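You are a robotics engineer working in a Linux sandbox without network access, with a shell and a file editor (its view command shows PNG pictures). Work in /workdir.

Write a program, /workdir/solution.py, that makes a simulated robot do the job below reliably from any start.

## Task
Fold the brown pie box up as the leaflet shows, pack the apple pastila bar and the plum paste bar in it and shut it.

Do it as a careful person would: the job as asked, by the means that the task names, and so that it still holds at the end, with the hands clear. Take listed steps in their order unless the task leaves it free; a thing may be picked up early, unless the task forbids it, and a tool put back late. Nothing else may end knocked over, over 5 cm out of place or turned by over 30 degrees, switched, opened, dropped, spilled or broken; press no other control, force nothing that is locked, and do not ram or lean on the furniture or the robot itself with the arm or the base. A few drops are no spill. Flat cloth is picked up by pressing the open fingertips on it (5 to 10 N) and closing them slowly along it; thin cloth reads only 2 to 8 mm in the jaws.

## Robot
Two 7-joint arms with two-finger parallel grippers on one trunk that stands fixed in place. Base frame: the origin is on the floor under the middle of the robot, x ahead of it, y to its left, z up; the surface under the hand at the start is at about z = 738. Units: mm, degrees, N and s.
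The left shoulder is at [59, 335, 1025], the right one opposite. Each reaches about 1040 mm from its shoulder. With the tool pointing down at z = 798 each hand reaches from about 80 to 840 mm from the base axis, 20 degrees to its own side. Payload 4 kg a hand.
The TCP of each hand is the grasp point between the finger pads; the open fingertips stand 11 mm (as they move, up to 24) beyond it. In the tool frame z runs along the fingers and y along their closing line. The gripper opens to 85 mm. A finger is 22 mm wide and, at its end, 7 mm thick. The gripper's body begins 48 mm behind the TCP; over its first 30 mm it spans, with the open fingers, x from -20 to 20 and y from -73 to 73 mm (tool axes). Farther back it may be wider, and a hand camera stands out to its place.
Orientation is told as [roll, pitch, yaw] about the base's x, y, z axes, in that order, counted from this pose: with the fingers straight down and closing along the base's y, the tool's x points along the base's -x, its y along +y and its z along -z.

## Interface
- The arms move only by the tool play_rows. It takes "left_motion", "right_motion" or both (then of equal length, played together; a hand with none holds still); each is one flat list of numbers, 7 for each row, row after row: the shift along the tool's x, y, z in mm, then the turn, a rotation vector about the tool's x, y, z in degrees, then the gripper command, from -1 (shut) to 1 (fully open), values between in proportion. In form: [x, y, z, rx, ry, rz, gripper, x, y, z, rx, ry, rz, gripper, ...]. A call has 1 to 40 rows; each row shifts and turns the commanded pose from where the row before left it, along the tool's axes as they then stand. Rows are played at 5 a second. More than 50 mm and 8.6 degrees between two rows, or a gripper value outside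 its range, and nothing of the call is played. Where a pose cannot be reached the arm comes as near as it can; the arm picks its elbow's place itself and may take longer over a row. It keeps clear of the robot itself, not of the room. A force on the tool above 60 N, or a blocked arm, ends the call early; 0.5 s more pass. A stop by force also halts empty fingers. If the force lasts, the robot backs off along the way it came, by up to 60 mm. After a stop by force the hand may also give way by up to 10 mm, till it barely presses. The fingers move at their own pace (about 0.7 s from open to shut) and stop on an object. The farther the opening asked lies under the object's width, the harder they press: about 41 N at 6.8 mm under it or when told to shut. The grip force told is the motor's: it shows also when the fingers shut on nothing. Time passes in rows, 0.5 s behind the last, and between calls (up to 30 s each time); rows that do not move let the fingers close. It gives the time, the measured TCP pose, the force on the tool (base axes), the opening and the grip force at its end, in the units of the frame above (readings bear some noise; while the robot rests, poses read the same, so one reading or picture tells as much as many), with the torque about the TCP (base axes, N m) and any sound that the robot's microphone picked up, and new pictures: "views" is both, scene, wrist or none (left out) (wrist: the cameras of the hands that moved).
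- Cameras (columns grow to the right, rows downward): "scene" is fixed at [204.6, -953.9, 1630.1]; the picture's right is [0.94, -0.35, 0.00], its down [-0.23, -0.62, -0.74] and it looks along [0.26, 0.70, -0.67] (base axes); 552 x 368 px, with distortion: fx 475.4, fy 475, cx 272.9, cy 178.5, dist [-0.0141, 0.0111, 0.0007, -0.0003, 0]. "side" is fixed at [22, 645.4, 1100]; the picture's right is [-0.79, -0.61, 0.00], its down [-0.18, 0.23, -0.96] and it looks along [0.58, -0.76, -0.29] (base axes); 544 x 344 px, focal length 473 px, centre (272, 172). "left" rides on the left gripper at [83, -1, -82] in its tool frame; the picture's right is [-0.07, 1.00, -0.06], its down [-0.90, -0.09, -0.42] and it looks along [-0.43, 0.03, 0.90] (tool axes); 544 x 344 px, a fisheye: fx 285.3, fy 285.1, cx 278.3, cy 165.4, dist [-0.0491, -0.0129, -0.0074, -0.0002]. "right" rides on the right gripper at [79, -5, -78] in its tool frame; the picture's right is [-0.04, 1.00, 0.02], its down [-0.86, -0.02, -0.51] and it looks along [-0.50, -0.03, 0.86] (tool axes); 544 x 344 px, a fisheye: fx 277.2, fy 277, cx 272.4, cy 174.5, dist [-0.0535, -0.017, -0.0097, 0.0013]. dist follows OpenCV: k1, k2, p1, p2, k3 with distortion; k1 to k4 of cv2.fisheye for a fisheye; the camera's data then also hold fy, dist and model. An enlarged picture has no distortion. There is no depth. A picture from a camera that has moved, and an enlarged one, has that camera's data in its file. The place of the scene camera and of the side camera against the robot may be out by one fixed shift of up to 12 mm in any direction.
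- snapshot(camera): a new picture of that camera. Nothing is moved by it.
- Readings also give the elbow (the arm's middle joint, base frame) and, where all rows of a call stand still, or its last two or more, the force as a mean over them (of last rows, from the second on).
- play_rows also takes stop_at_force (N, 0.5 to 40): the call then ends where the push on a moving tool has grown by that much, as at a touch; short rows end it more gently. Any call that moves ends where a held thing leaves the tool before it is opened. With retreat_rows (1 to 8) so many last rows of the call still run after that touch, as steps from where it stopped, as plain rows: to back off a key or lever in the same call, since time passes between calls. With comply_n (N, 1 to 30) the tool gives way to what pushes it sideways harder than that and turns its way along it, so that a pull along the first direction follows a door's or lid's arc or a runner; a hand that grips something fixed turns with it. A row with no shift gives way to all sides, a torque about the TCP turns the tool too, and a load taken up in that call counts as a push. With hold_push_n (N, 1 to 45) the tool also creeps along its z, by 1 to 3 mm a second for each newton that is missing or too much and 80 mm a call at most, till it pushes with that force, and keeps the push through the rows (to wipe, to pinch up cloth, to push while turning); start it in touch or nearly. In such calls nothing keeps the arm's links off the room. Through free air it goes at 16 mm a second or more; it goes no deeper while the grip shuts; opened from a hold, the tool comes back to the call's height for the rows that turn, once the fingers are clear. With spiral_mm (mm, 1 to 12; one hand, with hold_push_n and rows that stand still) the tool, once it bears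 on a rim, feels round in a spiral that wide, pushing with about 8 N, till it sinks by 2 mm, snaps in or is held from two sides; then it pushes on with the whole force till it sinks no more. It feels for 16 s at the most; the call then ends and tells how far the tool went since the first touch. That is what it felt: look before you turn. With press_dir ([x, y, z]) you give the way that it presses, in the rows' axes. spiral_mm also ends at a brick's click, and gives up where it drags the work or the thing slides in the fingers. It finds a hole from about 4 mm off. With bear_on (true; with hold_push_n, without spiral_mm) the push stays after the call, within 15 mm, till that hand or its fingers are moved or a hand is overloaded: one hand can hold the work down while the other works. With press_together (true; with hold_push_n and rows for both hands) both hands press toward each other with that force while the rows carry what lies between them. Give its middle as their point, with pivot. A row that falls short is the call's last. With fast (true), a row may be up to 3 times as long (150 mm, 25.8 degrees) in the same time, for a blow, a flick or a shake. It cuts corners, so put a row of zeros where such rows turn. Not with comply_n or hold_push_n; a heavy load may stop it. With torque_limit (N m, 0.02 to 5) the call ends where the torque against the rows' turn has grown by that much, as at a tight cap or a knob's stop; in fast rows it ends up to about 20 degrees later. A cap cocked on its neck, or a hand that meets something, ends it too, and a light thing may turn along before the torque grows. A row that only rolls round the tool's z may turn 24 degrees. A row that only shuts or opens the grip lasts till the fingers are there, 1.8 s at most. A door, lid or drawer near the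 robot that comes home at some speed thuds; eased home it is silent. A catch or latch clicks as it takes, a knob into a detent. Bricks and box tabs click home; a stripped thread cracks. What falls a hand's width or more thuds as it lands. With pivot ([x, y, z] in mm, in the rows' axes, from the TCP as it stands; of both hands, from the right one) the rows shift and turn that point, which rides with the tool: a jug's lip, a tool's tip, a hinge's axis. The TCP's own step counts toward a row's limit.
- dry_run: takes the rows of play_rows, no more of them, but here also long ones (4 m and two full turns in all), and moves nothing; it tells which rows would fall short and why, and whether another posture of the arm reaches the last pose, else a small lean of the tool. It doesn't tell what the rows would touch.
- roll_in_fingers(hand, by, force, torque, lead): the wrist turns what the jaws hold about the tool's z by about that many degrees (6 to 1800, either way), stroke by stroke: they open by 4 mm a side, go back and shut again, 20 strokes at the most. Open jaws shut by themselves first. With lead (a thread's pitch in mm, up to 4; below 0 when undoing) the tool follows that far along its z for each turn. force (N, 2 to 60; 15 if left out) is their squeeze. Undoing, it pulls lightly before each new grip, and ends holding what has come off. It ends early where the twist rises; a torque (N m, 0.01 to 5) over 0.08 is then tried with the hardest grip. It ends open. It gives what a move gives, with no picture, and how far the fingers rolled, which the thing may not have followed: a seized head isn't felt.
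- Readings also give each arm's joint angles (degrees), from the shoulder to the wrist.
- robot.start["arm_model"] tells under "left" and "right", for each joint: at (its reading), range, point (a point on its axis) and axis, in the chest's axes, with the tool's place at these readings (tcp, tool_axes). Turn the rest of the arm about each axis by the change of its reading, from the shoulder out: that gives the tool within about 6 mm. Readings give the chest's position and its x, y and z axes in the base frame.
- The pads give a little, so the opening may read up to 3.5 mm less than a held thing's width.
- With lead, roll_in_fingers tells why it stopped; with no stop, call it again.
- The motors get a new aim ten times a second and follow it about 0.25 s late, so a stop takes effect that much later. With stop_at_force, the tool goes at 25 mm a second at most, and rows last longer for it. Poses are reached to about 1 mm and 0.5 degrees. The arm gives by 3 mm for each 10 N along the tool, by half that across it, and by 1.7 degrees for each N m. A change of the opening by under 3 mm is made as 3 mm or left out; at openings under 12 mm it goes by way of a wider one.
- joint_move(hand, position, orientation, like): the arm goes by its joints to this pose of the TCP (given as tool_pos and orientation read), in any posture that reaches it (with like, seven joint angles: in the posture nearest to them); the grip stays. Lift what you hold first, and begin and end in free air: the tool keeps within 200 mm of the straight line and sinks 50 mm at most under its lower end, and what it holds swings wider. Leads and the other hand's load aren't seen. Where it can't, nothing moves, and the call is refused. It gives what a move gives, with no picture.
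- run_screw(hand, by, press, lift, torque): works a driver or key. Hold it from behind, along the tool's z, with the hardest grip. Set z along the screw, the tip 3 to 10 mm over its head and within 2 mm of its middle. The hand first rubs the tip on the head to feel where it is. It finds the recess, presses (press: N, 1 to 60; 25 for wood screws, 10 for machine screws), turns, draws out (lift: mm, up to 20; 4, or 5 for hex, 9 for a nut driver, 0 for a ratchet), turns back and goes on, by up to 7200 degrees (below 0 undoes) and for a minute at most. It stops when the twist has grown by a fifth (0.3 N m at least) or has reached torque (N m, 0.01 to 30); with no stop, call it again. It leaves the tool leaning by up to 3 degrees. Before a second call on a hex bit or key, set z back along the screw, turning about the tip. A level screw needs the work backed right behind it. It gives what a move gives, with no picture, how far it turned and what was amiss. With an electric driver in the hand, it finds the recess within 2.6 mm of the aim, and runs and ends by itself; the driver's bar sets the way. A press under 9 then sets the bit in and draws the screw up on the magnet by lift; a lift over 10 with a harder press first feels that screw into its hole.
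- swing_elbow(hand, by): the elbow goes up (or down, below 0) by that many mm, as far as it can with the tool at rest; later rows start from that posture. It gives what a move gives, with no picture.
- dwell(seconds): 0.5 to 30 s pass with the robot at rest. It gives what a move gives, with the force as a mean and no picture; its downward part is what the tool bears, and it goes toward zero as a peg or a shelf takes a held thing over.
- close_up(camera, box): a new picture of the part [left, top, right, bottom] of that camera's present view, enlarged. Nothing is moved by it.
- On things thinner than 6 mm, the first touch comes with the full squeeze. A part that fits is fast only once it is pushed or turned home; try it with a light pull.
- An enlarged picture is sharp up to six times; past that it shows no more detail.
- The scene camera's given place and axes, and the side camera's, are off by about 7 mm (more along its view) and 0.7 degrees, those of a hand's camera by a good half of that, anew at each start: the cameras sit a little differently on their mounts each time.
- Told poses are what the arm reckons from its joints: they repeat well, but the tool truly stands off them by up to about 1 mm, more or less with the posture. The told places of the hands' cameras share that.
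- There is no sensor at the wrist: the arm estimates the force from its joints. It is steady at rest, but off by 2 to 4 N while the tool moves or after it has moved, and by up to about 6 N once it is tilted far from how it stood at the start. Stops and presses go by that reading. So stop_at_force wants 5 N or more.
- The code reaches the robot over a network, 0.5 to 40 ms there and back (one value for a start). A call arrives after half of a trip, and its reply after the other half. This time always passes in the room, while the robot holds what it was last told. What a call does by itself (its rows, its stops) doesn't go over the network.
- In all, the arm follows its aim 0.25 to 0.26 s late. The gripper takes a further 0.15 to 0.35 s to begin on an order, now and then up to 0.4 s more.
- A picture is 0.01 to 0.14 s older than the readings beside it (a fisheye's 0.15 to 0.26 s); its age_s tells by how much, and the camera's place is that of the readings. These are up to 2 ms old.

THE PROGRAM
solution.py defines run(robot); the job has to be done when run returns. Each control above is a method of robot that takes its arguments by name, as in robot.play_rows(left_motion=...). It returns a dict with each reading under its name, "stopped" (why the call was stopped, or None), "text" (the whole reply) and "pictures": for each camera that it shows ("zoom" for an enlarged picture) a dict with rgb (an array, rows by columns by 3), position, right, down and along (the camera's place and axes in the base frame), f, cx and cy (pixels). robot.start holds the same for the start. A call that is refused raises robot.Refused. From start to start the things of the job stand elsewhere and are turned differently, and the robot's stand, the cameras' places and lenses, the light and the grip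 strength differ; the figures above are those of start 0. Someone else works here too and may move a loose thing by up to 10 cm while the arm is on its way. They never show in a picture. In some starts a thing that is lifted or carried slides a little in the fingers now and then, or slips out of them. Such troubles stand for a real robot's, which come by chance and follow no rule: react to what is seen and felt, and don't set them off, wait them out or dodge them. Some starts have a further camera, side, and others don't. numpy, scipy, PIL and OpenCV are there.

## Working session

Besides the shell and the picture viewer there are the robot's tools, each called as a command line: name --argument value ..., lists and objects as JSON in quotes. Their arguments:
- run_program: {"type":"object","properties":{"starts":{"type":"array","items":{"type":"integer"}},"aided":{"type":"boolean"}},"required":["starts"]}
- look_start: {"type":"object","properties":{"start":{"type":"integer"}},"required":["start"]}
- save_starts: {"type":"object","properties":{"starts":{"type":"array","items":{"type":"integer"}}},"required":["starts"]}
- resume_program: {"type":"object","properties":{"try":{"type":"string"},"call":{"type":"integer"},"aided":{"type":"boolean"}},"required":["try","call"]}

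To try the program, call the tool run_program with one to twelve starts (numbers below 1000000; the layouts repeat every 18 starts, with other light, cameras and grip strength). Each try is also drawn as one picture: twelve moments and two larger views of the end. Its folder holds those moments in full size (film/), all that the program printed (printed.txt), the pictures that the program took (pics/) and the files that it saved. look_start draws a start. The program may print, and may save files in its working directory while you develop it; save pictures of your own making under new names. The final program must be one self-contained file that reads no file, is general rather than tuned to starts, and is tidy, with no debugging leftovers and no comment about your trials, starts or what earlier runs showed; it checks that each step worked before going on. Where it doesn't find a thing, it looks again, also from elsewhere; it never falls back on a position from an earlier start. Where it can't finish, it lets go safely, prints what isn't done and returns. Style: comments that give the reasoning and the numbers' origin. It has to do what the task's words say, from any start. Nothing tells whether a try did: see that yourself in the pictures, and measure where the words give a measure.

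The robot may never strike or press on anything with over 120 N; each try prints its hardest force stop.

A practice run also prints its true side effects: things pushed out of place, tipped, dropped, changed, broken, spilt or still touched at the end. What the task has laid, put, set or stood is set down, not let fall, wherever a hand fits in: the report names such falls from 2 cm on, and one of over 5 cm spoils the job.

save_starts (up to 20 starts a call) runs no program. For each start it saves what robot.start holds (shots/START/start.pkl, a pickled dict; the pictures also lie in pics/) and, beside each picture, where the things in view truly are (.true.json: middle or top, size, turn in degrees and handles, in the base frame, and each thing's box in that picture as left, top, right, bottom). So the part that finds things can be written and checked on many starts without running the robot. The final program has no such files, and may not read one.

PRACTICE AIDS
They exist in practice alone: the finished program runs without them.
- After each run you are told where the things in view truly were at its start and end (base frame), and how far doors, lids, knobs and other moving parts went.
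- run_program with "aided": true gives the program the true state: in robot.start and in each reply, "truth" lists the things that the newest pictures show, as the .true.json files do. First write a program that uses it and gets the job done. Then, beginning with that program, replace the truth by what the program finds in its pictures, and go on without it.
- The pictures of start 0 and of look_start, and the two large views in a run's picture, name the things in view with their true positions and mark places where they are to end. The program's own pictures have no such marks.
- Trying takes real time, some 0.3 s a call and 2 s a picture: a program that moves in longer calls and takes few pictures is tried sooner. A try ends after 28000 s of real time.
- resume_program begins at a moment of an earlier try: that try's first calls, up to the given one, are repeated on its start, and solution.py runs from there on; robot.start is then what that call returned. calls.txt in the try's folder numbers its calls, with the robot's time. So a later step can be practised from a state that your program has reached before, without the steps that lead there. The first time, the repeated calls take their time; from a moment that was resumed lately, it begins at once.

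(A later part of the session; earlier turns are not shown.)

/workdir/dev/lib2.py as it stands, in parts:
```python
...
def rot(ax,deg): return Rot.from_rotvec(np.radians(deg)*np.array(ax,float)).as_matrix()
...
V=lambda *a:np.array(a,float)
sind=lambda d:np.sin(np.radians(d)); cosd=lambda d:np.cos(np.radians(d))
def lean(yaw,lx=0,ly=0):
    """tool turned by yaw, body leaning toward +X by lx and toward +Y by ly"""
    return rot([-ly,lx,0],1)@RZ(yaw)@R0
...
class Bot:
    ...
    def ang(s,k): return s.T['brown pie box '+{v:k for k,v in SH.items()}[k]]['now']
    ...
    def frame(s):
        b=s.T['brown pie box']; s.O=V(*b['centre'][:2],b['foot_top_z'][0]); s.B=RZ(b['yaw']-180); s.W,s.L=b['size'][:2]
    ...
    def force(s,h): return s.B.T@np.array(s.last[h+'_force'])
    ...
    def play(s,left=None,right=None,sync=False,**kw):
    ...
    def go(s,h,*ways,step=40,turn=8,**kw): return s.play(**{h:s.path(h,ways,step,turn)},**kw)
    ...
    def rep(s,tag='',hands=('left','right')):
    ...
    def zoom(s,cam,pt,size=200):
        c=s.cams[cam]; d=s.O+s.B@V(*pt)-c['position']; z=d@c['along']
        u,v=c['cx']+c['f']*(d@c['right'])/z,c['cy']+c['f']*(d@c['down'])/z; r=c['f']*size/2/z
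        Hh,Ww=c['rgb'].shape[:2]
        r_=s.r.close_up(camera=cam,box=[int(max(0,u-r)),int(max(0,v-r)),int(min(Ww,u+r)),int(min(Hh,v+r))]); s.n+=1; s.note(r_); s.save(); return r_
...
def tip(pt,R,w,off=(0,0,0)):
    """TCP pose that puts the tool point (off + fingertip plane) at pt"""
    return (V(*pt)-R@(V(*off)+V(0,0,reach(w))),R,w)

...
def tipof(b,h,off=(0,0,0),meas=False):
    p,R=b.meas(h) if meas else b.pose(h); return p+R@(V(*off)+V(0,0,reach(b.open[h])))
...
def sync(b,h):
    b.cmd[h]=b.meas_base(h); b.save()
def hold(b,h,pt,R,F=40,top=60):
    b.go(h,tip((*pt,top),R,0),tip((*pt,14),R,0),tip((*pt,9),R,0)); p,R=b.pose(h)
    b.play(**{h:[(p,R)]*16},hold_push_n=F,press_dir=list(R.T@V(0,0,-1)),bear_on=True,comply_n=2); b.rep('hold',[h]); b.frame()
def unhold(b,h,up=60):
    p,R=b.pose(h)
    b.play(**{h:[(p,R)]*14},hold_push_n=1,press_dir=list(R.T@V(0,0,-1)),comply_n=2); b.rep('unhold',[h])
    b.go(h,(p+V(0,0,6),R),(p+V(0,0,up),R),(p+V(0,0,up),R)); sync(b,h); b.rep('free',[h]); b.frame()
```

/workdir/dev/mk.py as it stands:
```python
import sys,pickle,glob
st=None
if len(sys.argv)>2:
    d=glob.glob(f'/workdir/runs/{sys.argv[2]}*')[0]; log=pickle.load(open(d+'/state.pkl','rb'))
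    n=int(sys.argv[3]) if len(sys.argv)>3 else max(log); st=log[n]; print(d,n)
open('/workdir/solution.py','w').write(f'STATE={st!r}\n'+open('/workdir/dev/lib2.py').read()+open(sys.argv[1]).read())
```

resume_program --try "022_start16" --call 20 --aided true

```text
start 16: the program ran to its end; ended at 60 s after 7 calls; force stops 0; side effects: pie box is still touched; picture: runs/026_start16/film.png
truly, at the start (base frame, mm): brown pie box middle [550.0, -223.0, 742.0], turned 166.0 degrees; apple pastila bar middle [498.0, 128.0, 761.0], turned 167.0 degrees; brown pie box inside top [550.0, -225.0, 743.0], turned 166.0 degrees; plum paste bar middle [519.0, 204.0, 761.0], turned 170.0 degrees; sweets board middle [517.0, 166.0, 747.0], turned 75.0 degrees; brown pie box right side middle [450.0, -199.0, 742.0], turned to -0.0 degrees (shut 90.0, open 0.0); brown pie box right back ear middle [424.0, -306.0, 742.0], turned to 0.0 degrees (shut 90.0, open 0.0); brown pie box back wall middle [524.0, -333.0, 742.0], turned to -0.0 degrees (shut 90.0, open 0.0); brown pie box right front ear middle [476.0, -93.0, 742.0], turned to -0.0 degrees (shut 90.0, open 0.0); brown pie box left side middle [651.0, -248.0, 742.0], turned to -0.0 degrees (shut 90.0, open 0.0); brown pie box front wall middle [577.0, -114.0, 742.0], turned to -0.0 degrees (shut 90.0, open 0.0); brown pie box left back ear middle [625.0, -354.0, 742.0], turned to 0.0 degrees (shut 90.0, open 0.0); brown pie box right lid wing middle [408.0, -420.0, 742.0], turned to 0.0 degrees (shut 90.0, open 0.0); brown pie box lid middle [499.0, -438.0, 742.0], turned to 0.0 degrees (shut 90.0, open 0.0); brown pie box wall top middle [584.0, -82.0, 742.0], turned to -0.0 degrees (shut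 90.0, open 0.0); brown pie box inner wall middle [592.0, -51.0, 742.0], turned to 0.0 degrees (shut 90.0, open 0.0)
truly, at the end (base frame, mm): brown pie box middle [554.0, -226.0, 742.0], turned 167.0 degrees; apple pastila bar middle [498.0, 128.0, 761.0], turned 167.0 degrees; brown pie box inside top [553.0, -228.0, 743.0], turned 167.0 degrees; plum paste bar middle [519.0, 204.0, 761.0], turned 170.0 degrees; brown pie box front wall middle [579.0, -116.0, 742.0], turned to 0.0 degrees (shut 90.0, open 0.0); brown pie box wall top middle [586.0, -84.0, 742.0], turned to -0.0 degrees (shut 90.0, open 0.0); brown pie box right side middle [481.0, -209.0, 771.0], turned to 89.8 degrees (shut 90.0, open 0.0); brown pie box right front ear middle [486.0, -105.0, 771.0], turned to -39.7 degrees (shut 90.0, open 0.0); brown pie box left front ear middle [678.0, -142.0, 742.0], turned to 0.0 degrees (shut 90.0, open 0.0); brown pie box inner wall middle [593.0, -53.0, 742.0], turned to -0.0 degrees (shut 90.0, open 0.0); brown pie box left side middle [654.0, -249.0, 742.0], turned to 0.0 degrees (shut 90.0, open 0.0); brown pie box right back ear middle [440.0, -306.0, 771.0], turned to -39.5 degrees (shut 90.0, open 0.0); brown pie box back wall middle [529.0, -336.0, 742.0], turned to 0.0 degrees (shut 90.0, open 0.0); brown pie box left back ear middle [630.0, -356.0, 742.0], turned to 0.0 degrees (shut 90.0, open 0.0); brown pie box right lid wing middle [414.0, -424.0, 742.0], turned to 0.0 degrees (shut 90.0, open 0.0); brown pie box lid middle [505.0, -441.0, 742.0], turned to -0.0 degrees (shut 90.0, open 0.0)
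truly, parts that move: brown pie box right side turns from 90 (shut) to 0 (open) degrees: -0 at the start, -0 to 161.9 on the way, 89.8 at the end; brown pie box right back ear turns from 90 (shut) to 0 (open) degrees: 0 at the start, -78.9 to 0 on the way, -39.5 at the end; brown pie box back wall turns from 90 (shut) to 0 (open) degrees: -0 at the start, -0 to -0 on the way, 0 at the end; brown pie box right front ear turns from 90 (shut) to 0 (open) degrees: -0 at the start, -78.9 to -0 on the way, -39.7 at the end; brown pie box left side turns from 90 (shut) to 0 (open) degrees: -0 at the start, -0 to -0 on the way, 0 at the end; brown pie box front wall turns from 90 (shut) to 0 (open) degrees: -0 at the start, -0 to -0 on the way, 0 at the end; brown pie box left back ear turns from 90 (shut) to 0 (open) degrees: 0 at the start, 0 to 0 on the way, 0 at the end; brown pie box right lid wing turns from 90 (shut) to 0 (open) degrees: 0 at the start, 0 to 0 on the way, 0 at the end
21 over | r e[-1 0 0] F[-5 0 4] g0 | ns=136 nfe=-2 nbe=-2 box[0, 0, 2] y167 t0
22 over150 | r e[-2 0 3] F[-7 1 6] g0 | ns=142 nfe=-15 nbe=-15 box[0, 0, 2] y167 t0
23 over160 | r e[-3 0 6] F[-10 0 15] g0 | ns=148 nfe=-29 nbe=-29 box[0, 0, 2] y167 t0
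24 over168 | r e[-2 0 7] F[-7 -1 15] g0 | ns=156 nfe=-59 nbe=-58 box[1, 0, 2] y167 t0
25 over176 | r e[-1 0 9] F[-8 -2 23] g0 | ns=161 nfe=-78 nbe=-78 box[1, 0, 2] y167 t0
26 over184 | r e[-2 0 15] F[-11 -3 33] g0 | nfe=-79 nbe=-79 box[1, 0, 2] y167 t0
27 off | ns=90 nfe=-40 nbe=-40 box[1, 0, 2] y167 t0
```

```bash
cd /workdir
cat > dev/sB.py <<'E'
def run(robot):
    b=Bot(robot); b.frame(); W,L,H=b.W,b.L,58
    def at(y,z,w): return tip((0,L/2+y,z),lean(180,-12,0),w)
    def inner(y,z,w,l): return tip((0,L/2+y,z),lean(180,-12,l),w,(0,w/2,0))
    u=lambda a:V(cosd(a),sind(a))
    def link(f,g,l,w=None,r=40):
        p=V(0,1.5)+H*u(f)+7*u(f+.32*g)+r*u(f+g)+1.5*u(f+g-90)
        if w is None: w=((p-V(0,1.5))@u(f+90)+2.5)/cosd(l-90+f)
        return inner(*p,w,l)
    b.go('left',inner(90,135,70,10),inner(85,80,70,10),step=15)
    for f,g,l,w in [(45,35,10,70),(60,50,15,70),(65,80,25,70),(66,100,30,70),(68,115,30,70),(72,118,28,None),(78,122,22,None),(84,132,14,None),(88,150,6,None),(90,168,0,None)]:
        b.go('left',link(f,g,l,w),step=4); b.rep(f'roll{f},{g}',['left'])
        if b.last['stopped'] or np.linalg.norm(b.force('left'))>25: b.zoom('scene',(0,60,40),240); return
    for w in (13,9):
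        b.play(left=[at(-3.5,24,w)]*4); b.rep(f'pinch{w}',['left']); print(b.last['left_grip_force'])
    b.zoom('scene',(0,60,40),240)
    b.play(left=[at(-3.5,24,40)]*4); b.rep('open',['left'])
E
python3 dev/mk.py dev/sB.py 025 95
```

```text
/workdir/runs/025_start16 95
```

resume_program --try "025_start16" --call 95 --aided true

```text
start 16: the program ran to its end; ended at 232 s after 10 calls; force stops 0; side effects: pie box is still touched; pie box inner is still touched; picture: runs/027_start16/film.png
truly, at the start (base frame, mm): brown pie box middle [550.0, -223.0, 742.0], turned 166.0 degrees; apple pastila bar middle [498.0, 128.0, 761.0], turned 167.0 degrees; brown pie box inside top [550.0, -225.0, 743.0], turned 166.0 degrees; plum paste bar middle [519.0, 204.0, 761.0], turned 170.0 degrees; sweets board middle [517.0, 166.0, 747.0], turned 75.0 degrees; brown pie box right side middle [450.0, -199.0, 742.0], turned to -0.0 degrees (shut 90.0, open 0.0); brown pie box right back ear middle [424.0, -306.0, 742.0], turned to 0.0 degrees (shut 90.0, open 0.0); brown pie box back wall middle [524.0, -333.0, 742.0], turned to -0.0 degrees (shut 90.0, open 0.0); brown pie box right front ear middle [476.0, -93.0, 742.0], turned to -0.0 degrees (shut 90.0, open 0.0); brown pie box left side middle [651.0, -248.0, 742.0], turned to -0.0 degrees (shut 90.0, open 0.0); brown pie box front wall middle [577.0, -114.0, 742.0], turned to -0.0 degrees (shut 90.0, open 0.0); brown pie box left back ear middle [625.0, -354.0, 742.0], turned to 0.0 degrees (shut 90.0, open 0.0); brown pie box right lid wing middle [408.0, -420.0, 742.0], turned to 0.0 degrees (shut 90.0, open 0.0); brown pie box lid middle [499.0, -438.0, 742.0], turned to 0.0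 degrees (shut 90.0, open 0.0); brown pie box wall top middle [584.0, -82.0, 742.0], turned to -0.0 degrees (shut 90.0, open 0.0); brown pie box inner wall middle [592.0, -51.0, 742.0], turned to 0.0 degrees (shut 90.0, open 0.0)
truly, at the end (base frame, mm): brown pie box middle [549.0, -224.0, 742.0], turned 167.0 degrees; apple pastila bar middle [498.0, 128.0, 761.0], turned 167.0 degrees; brown pie box inside top [549.0, -226.0, 743.0], turned 167.0 degrees; plum paste bar middle [519.0, 204.0, 761.0], turned 170.0 degrees; brown pie box wall top middle [565.0, -154.0, 802.0], turned to 22.1 degrees (shut 90.0, open 0.0); brown pie box inner wall middle [558.0, -183.0, 809.0], turned to 49.4 degrees (shut 90.0, open 0.0); brown pie box front wall middle [566.0, -147.0, 771.0], turned to 99.9 degrees (shut 90.0, open 0.0); brown pie box left back ear middle [585.0, -322.0, 778.0], turned to 75.3 degrees (shut 90.0, open 0.0); brown pie box right front ear middle [502.0, -149.0, 777.0], turned to 127.1 degrees (shut 90.0, open 0.0); brown pie box right back ear middle [475.0, -298.0, 778.0], turned to 75.1 degrees (shut 90.0, open 0.0); brown pie box left front ear middle [623.0, -176.0, 777.0], turned to 127.0 degrees (shut 90.0, open 0.0); brown pie box back wall middle [525.0, -334.0, 742.0], turned to 0.0 degrees (shut 90.0, open 0.0); brown pie box left side middle [631.0, -242.0, 769.0], turned to 71.1 degrees (shut 90.0, open 0.0); brown pie box right side middle [468.0, -206.0, 769.0], turned to 71.1 degrees (shut 90.0, open 0.0); brown pie box lid middle [501.0, -439.0, 742.0], turned to -0.0 degrees (shut 90.0, open 0.0); brown pie box left lid wing middle [590.0, -463.0, 742.0], turned to 0.0 degrees (shut 90.0, open 0.0)
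truly, parts that move: brown pie box right side turns from 90 (shut) to 0 (open) degrees: -0 at the start, -0 to 71.1 on the way, 71.1 at the end; brown pie box right back ear turns from 90 (shut) to 0 (open) degrees: 0 at the start, 0 to 75.1 on the way, 75.1 at the end; brown pie box back wall turns from 90 (shut) to 0 (open) degrees: -0 at the start, -0 to -0 on the way, 0 at the end; brown pie box right front ear turns from 90 (shut) to 0 (open) degrees: -0 at the start, -0 to 127.1 on the way, 127.1 at the end; brown pie box left side turns from 90 (shut) to 0 (open) degrees: -0 at the start, -0 to 71.1 on the way, 71.1 at the end; brown pie box front wall turns from 90 (shut) to 0 (open) degrees: -0 at the start, -0 to 99.9 on the way, 99.9 at the end; brown pie box left back ear turns from 90 (shut) to 0 (open) degrees: 0 at the start, 0 to 75.3 on the way, 75.3 at the end; brown pie box right lid wing turns from 90 (shut) to 0 (open) degrees: 0 at the start, 0 to 0 on the way, 0 at the end
97 roll45,35 | l e[-0 -0 1] F[-1 2 -2] g70 | fw=54 box[0, 0, 2] y167 t0
98 roll60,50 | l e[1 -0 1] F[1 -0 -1] g70 | fs=65 nfe=79 ffe=80 fw=70 wt=13 iw=26 box[0, 0, 2] y167 t0
99 roll65,80 | l e[1 0 1] F[1 1 3] g70 | nfe=85 ffe=85 fw=80 wt=19 iw=40 box[0, 0, 2] y167 t0
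100 roll66,100 | l e[1 -1 6] F[-0 0 8] g72 | nfe=95 ffe=95 fw=85 iw=47 box[0, 0, 2] y167 t0
101 roll68,115 | l e[1 -5 13] F[-2 -3 16] g73 | ns=66 fs=66 nfe=108 ffe=108 fw=92 iw=48 box[0, 0, 2] y167 t0
102 roll72,118 | l e[1 -7 14] F[-3 -4 14] g46 | ns=68 fs=68 nfe=117 ffe=117 fw=96 iw=50 box[0, 0, 2] y167 t0
103 roll78,122 | l e[1 -6 18] F[-6 -2 20] g44 | ns=70 fs=70 nfe=125 ffe=125 fw=100 wt=20 box[0, 0, 2] y167 t0
104 roll84,132 | l e[1 -8 26] F[-8 -1 31] g41 | nfe=127 ffe=127 wt=22 box[0, 0, 2] y167 t0
```

```bash
cd /workdir
cat > dev/sA.py <<'E'
def side(b,s,H,Y=-22):
    W=b.W; R=lean(90); off=(0,7*s,0)
    def at(x,z,R=R): return tip((s*(W/2+x),Y,z),R,0,off)
    def arc(a,r=H-12): return at(r*cosd(a)+1.5*sind(a),1.5+r*sind(a)-1.5*cosd(a))
    b.go('right',at(H+8,100),at(H+8,8),at(H+8,8))
    b.go('right',at(H+8,-2),at(H+8,-2),step=3); z0=tipof(b,'right',off,True)[2]
    b.go('right',at(H-8,z0-1.5),at(H-8,z0-1.5),step=3)
    r=s*tipof(b,'right',off,True)[0]-W/2; c=r-(H-8)
    b.go('right',*[at(r*cosd(a)-c,z0+r*sind(a)) for a in np.arange(0,37,3)],hold_push_n=11,press_dir=list(R.T@V(-s,0,0))); b.rep('up',['right'])
    b.go('right',at(H+10,z0+20),at(H+10,z0+20),step=6); sync(b,'right'); b.go('right',at(H+6,2),step=6); b.rep('off',[])
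    if b.ang('ns' if s<0 else 'fs')<3: raise RuntimeError('no lift')
    b.go('right',at(H-6,2),*[at(H*cosd(a)-5,H*sind(a)-7) for a in np.arange(10,62,5)],step=5); b.rep('up',['right'])
    b.go('right',at(H+9,20),at(H+9,3),at(H-2,3),at(H-18,20),at(H-36,H-24),at(6,H-16),*[arc(a) for a in (100,110,120,130,140,150,160,168,176)],step=6); b.rep('over',['right'])
    b.go('right',*[arc(a) for a in (160,140,120,100,80)],at(25,100),step=10); b.rep('off',[])
def ear(b,s,e,H,a1=150,wall=82):
    up=V(s*cosd(wall),0,sind(wall)); hinge=V(s*b.W/2,e*(b.L/2-3.5),1.5); r=40; d=s*e; a0=-20
    def at(a,h,w,out=0):
        Q=rot(up,d*a); return tip(hinge+up*h+Q@V(s*out,e*r,0),Q@lean(180-d*90,s*(90-wall),0),w)
    b.go('right',at(a0,H+30,56,5)); b.go('right',at(a0,H-28,56,5),step=15)
    b.play(right=[at(a0,H-28,w) for w in (40,24,12,0,0,0)]+[at(a,H-28,0) for a in np.linspace(a0,a1,23)]); b.rep('ear',['right'])
    b.play(right=[at(a,H-28,0) for a in np.linspace(a1,85,9)]+[at(85,H-28,28)]*3)
    b.go('right',at(85,H+30,28),step=15); b.rep('off',[]); b.frame()
def front(b,H):
    W,L=b.W,b.L
    R=lean(180,-12,0); off=(0,7,0); D=2*H+5; P=H+3.5
    def at(y,z,R=R,w=0,off=off): return tip((0,L/2+y,z),R,w,off)
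    b.go('left',at(D+10,30),at(D+10,10),at(D+10,10)); b.go('left',at(D+10,-2),at(D+10,-2),step=3); z0=tipof(b,'left',off,True)[2]
    b.go('left',at(D-11,z0-2.5),at(D-11,z0-2.5),step=3)
    r=tipof(b,'left',off,True)[1]-L/2-P; c=r+P-(D-11)
    b.go('left',*[at(P+r*cosd(a)-c,z0+r*sind(a)) for a in np.arange(0,46,3)],hold_push_n=10,press_dir=list(R.T@V(0,-1,0))); b.rep('up',['left'])
    b.go('left',at(D+10,z0+25),at(D+14,z0+20),at(D+14,z0+20),step=6); sync(b,'left'); b.rep('off',[])
    R2=lean(180,-12,10); r=H+2
    def pad(y,z,R=R,w=70): return tip((0,L/2+y,z),R,w,(0,-w/2,0))
    def mid(y,z,w): return tip((0,L/2+y,z),R,w)
    b.go('left',pad(D+8,30,R2),pad(D+8,30,R2),pad(D+8,30,R2),pad(D+8,z0+1.5,R2),step=10)
    a0=8
    b.go('left',*[pad(P+(r-5)*cosd(a),z0+1.5+(r-3)*(sind(a)-sind(a0)),R2) for a in range(a0,60,5)],pad(P+14,42),pad(P+4,42),step=5); b.rep('up',['left'])
    b.play(left=[pad(P+4,42,R,w) for w in (70,60,50,40,30,20,12,3)]+[mid(P+2.5,42,0)]*4)
    b.go('left',*[mid(H*cosd(a)+6-10*a/90,42+H*sind(a)+9*a/90,0) for a in range(5,91,5)]); b.rep('raise',['left'])
    b.play(left=[mid(-4,109,0),mid(0,109,16),mid(8,107,24),mid(20,103,30),mid(35,100,36),mid(50,98,40),mid(53,115,40),mid(55,135,40)]); b.rep('open',['left'])
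def roll(b,H):
    W,L=b.W,b.L
    def at(y,z,w): return tip((0,L/2+y,z),lean(180,-12,0),w)
    def inner(y,z,w,l): return tip((0,L/2+y,z),lean(180,-12,l),w,(0,w/2,0))
    u=lambda a:V(cosd(a),sind(a))
    def link(f,g,l,w=None,r=38):
        p=V(0,1.5)+H*u(f)+7*u(f+.32*g)+r*u(f+g)+1.5*u(f+g-90)
        if w is None: w=((p-V(0,1.5))@u(f+90)+2.5)/cosd(l-90+f)
        return inner(*p,w,l)
    b.go('left',inner(90,135,70,10),inner(85,80,70,10),step=15)
    for f,g,l,w in [(45,35,10,70),(70,50,15,70),(78,80,25,70),(80,105,25,70),(82,120,22,None),(85,135,14,None),(88,150,6,None),(90,168,0,None)]:
        b.go('left',link(f,g,l,w),step=4); b.rep(f'roll{f},{g}',['left'])
        if b.last['stopped'] or np.linalg.norm(b.force('left'))>25: b.zoom('scene',(0,60,40),240); return
    for w in (13,9):
        b.play(left=[at(-3.5,24,w)]*4); b.rep(f'pinch{w}',['left']); print(b.last['left_grip_force'])
    b.zoom('scene',(0,60,40),240)
    b.play(left=[at(-3.5,24,40)]*4); b.rep('open',['left'])
def run(robot):
    b=Bot(robot); b.frame(); W,L,H=b.W,b.L,58
    RL=lean(180,0,30)
    hold(b,'left',(0,50),RL)
    side(b,-1,H); b.frame()
    b.go('right',tip((0,-60,110),lean(90),0))
    side(b,1,H); b.frame()
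    b.go('right',tip((40,-130,110),lean(90),0),tip((40,-130,110),lean(180),0))
    ear(b,1,-1,H); ear(b,-1,-1,H)
    unhold(b,'left',75); hold(b,'left',(20,L/2+100),RL)
    ear(b,-1,1,H); b.go('right',tip((0,40,100),lean(180),30)); ear(b,1,1,H)
    hold(b,'right',(0,-30),lean(90,0,-15),top=100)
    unhold(b,'left',30)
    front(b,H); b.frame(); roll(b,H)
E
python3 dev/mk.py dev/sA.py 020 7
```

```text
/workdir/runs/020_start16 7
```

resume_program --try "020_start16" --call 7 --aided true

```text
start 16: the program ran to its end; ended at 228 s after 71 calls; force stops 1, the hardest at 74 N; side effects: pie box is still touched; pie box front is still touched; pie box inner is still touched; picture: runs/028_start16/film.png
truly, at the start (base frame, mm): brown pie box middle [550.0, -223.0, 742.0], turned 166.0 degrees; apple pastila bar middle [498.0, 128.0, 761.0], turned 167.0 degrees; brown pie box inside top [550.0, -225.0, 743.0], turned 166.0 degrees; plum paste bar middle [519.0, 204.0, 761.0], turned 170.0 degrees; sweets board middle [517.0, 166.0, 747.0], turned 75.0 degrees; brown pie box right side middle [450.0, -199.0, 742.0], turned to -0.0 degrees (shut 90.0, open 0.0); brown pie box right back ear middle [424.0, -306.0, 742.0], turned to 0.0 degrees (shut 90.0, open 0.0); brown pie box back wall middle [524.0, -333.0, 742.0], turned to -0.0 degrees (shut 90.0, open 0.0); brown pie box right front ear middle [476.0, -93.0, 742.0], turned to -0.0 degrees (shut 90.0, open 0.0); brown pie box left side middle [651.0, -248.0, 742.0], turned to -0.0 degrees (shut 90.0, open 0.0); brown pie box front wall middle [577.0, -114.0, 742.0], turned to -0.0 degrees (shut 90.0, open 0.0); brown pie box left back ear middle [625.0, -354.0, 742.0],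 turned to 0.0 degrees (shut 90.0, open 0.0); brown pie box right lid wing middle [408.0, -420.0, 742.0], turned to 0.0 degrees (shut 90.0, open 0.0); brown pie box lid middle [499.0, -438.0, 742.0], turned to 0.0 degrees (shut 90.0, open 0.0); brown pie box wall top middle [584.0, -82.0, 742.0], turned to -0.0 degrees (shut 90.0, open 0.0); brown pie box inner wall middle [592.0, -51.0, 742.0], turned to 0.0 degrees (shut 90.0, open 0.0)
truly, at the end (base frame, mm): brown pie box middle [544.0, -225.0, 742.0], turned 168.0 degrees; apple pastila bar middle [498.0, 128.0, 761.0], turned 167.0 degrees; brown pie box inside top [544.0, -227.0, 743.0], turned 168.0 degrees; plum paste bar middle [519.0, 204.0, 761.0], turned 170.0 degrees; brown pie box wall top middle [561.0, -148.0, 803.0], turned to 30.3 degrees (shut 90.0, open 0.0); brown pie box inner wall middle [555.0, -178.0, 804.0], turned to 60.1 degrees (shut 90.0, open 0.0); brown pie box front wall middle [562.0, -145.0, 771.0], turned to 93.1 degrees (shut 90.0, open 0.0); brown pie box right front ear middle [509.0, -144.0, 775.0], turned to 107.0 degrees (shut 90.0, open 0.0); brown pie box left back ear middle [576.0, -321.0, 775.0], turned to 77.1 degrees (shut 90.0, open 0.0); brown pie box left front ear middle [611.0, -167.0, 775.0], turned to 108.7 degrees (shut 90.0, open 0.0); brown pie box right back ear middle [476.0, -300.0, 775.0], turned to 76.4 degrees (shut 90.0, open 0.0); brown pie box left side middle [622.0, -242.0, 771.0], turned to 79.8 degrees (shut 90.0, open 0.0); brown pie box back wall middle [520.0, -335.0, 742.0], turned to 0.0 degrees (shut 90.0, open 0.0); brown pie box right side middle [467.0, -208.0, 771.0], turned to 79.8 degrees (shut 90.0, open 0.0); brown pie box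 lid middle [497.0, -441.0, 742.0], turned to -0.0 degrees (shut 90.0, open 0.0); brown pie box left lid wing middle [587.0, -464.0, 742.0], turned to 0.0 degrees (shut 90.0, open 0.0)
truly, parts that move: brown pie box right side turns from 90 (shut) to 0 (open) degrees: -0 at the start, -0 to 160.8 on the way, 79.8 at the end; brown pie box right back ear turns from 90 (shut) to 0 (open) degrees: 0 at the start, -76.2 to 150 on the way, 76.4 at the end; brown pie box back wall turns from 90 (shut) to 0 (open) degrees: -0 at the start, -0 to 5.1 on the way, 0 at the end; brown pie box right front ear turns from 90 (shut) to 0 (open) degrees: -0 at the start, -76.5 to 149.8 on the way, 107 at the end; brown pie box left side turns from 90 (shut) to 0 (open) degrees: -0 at the start, -0 to 151.6 on the way, 79.8 at the end; brown pie box front wall turns from 90 (shut) to 0 (open) degrees: -0 at the start, -1.7 to 93.6 on the way, 93.1 at the end; brown pie box left back ear turns from 90 (shut) to 0 (open) degrees: 0 at the start, -42.4 to 149.9 on the way, 77.1 at the end; brown pie box right lid wing turns from 90 (shut) to 0 (open) degrees: 0 at the start, 0 to 0 on the way, 0 at the end
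11 box[0, 0, 2] y167 t0
16 up | r e[-3 -1 2] F[-9 -1 6] g0 | ns=67 box[1, -1, 2] y167 t0
18 over | r e[-1 -0 10] F[-8 -1 20] g0 | ns=161 nfe=-76 nbe=-76 box[1, -1, 2] y167 t0
19 off | ns=83 nfe=-36 nbe=-36 box[1, -1, 2] y167 t0
24 up | r e[4 -2 1] F[7 -0 -0] g0 | fs=36 box[0, 0, 2] y167 t0
26 off | fs=12 box[0, 0, 2] y167 t0
27 up | r e[3 0 1] F[4 3 -0] g0 | fs=69 box[0, 0, 2] y167 t0
29 over | r e[4 0 16] F[-1 -3 24] g0 | fs=152 ffe=-43 fbe=-42 box[-1, 0, 2] y167 t0
30 off | fs=81 ffe=-28 fbe=-28 box[-1, 0, 2] y167 t0
34 ear | r e[0 -0 -1] F[-1 -2 0] g3 | fbe=150 box[0, 0, 2] y167 t0
36 off | fbe=77 box[1, 0, 2] y167 t0
39 ear | r e[-1 0 -0] F[-2 1 -1] g3 | nbe=150 box[0, 0, 2] y167 t0
41 off | nbe=77 box[0, 0, 2] y167 t0
42 unhold | l e[-5 2 -4] F[0 1 1] g0 |  box[-7, 4, 2] y167 t0
43 free | l e[0 0 0] F[-1 1 0] g0 |  box[-7, 4, 2] y167 t0
45 hold | l e[1 1 -6] F[-1 2 38] g0 |  box[0, -1, 2] y167 t0
48 ear | r e[0 1 1] F[-2 3 1] g3 | nfe=150 fw=-2 box[0, 0, 3] y167 t0
50 off | nfe=76 fw=-0 box[0, 0, 2] y167 t0
54 ear | r e[1 1 1] F[-2 6 2] g3 | fs=82 ffe=151 fw=-1 box[0, 0, 2] y167 t0
56 off | fs=82 ffe=77 fw=-0 box[0, 0, 2] y167 t0
58 hold | r e[2 0 -4] F[0 -1 39] g0 |  box[0, 0, 2] y167 t0
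59 unhold | l e[-5 3 -3] F[-3 -1 -1] g0 |  box[0, 0, 2] y167 t0
60 free | l e[0 0 0] F[-1 1 0] g0 |  box[0, 0, 2] y167 t0
64 up | l e[2 6 2] F[-3 6 4] g0 | wt=24 iw=23 box[0, 0, 2] y167 t0
65 off | wt=7 iw=6 box[0, 0, 2] y167 t0
67 up | l e[1 1 1] F[-1 1 -0] g70 | fw=4 wt=58 iw=23 box[0, 0, 2] y167 t0
69 raise | l e[-0 2 0] F[-2 5 -12] g3 | ns=78 fs=77 nfe=88 ffe=88 fw=86 wt=5 iw=-4 bw=5 box[0, 0, 9] y167 t5
   >> 70 ['stopped in row 4 (right hand): the force on the tool passed its limit at 74 N (the readings are from after the stop); the commanded pose is now the measured one']
70 open | l e[0 0 0] F[-1 1 -1] g30 | nfe=81 ffe=81 fw=61 wt=32 iw=7 bw=0 box[-2, -4, 2] y168 t0
72 roll45,35 | l e[-1 1 -1] F[1 1 1] g70 | nfe=78 ffe=77 fw=52 wt=28 iw=5 box[0, 0, 2] y168 t0
73 roll70,50 | l e[-1 1 -2] F[-0 4 -0] g70 | ns=76 fs=75 nfe=85 ffe=85 fw=76 wt=34 iw=7 box[0, 0, 2] y168 t0
74 roll78,80 | l e[-0 1 0] F[1 1 2] g70 | nfe=99 ffe=100 fw=89 wt=46 iw=12 box[0, 0, 2] y168 t0
75 roll80,105 | l e[-0 -2 8] F[1 -1 11] g71 | ns=80 fs=79 nfe=110 ffe=111 fw=94 wt=52 iw=21 box[0, 0, 2] y168 t0
76 roll82,120 | l e[-0 -0 14] F[-5 7 19] g44 | nfe=109 ffe=110 wt=39 iw=45 box[0, 0, 2] y168 t0
77 roll85,135 | l e[0 -7 23] F[-9 2 30] g39 | nfe=107 ffe=109 wt=30 iw=60 box[0, 0, 2] y168 t0
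```

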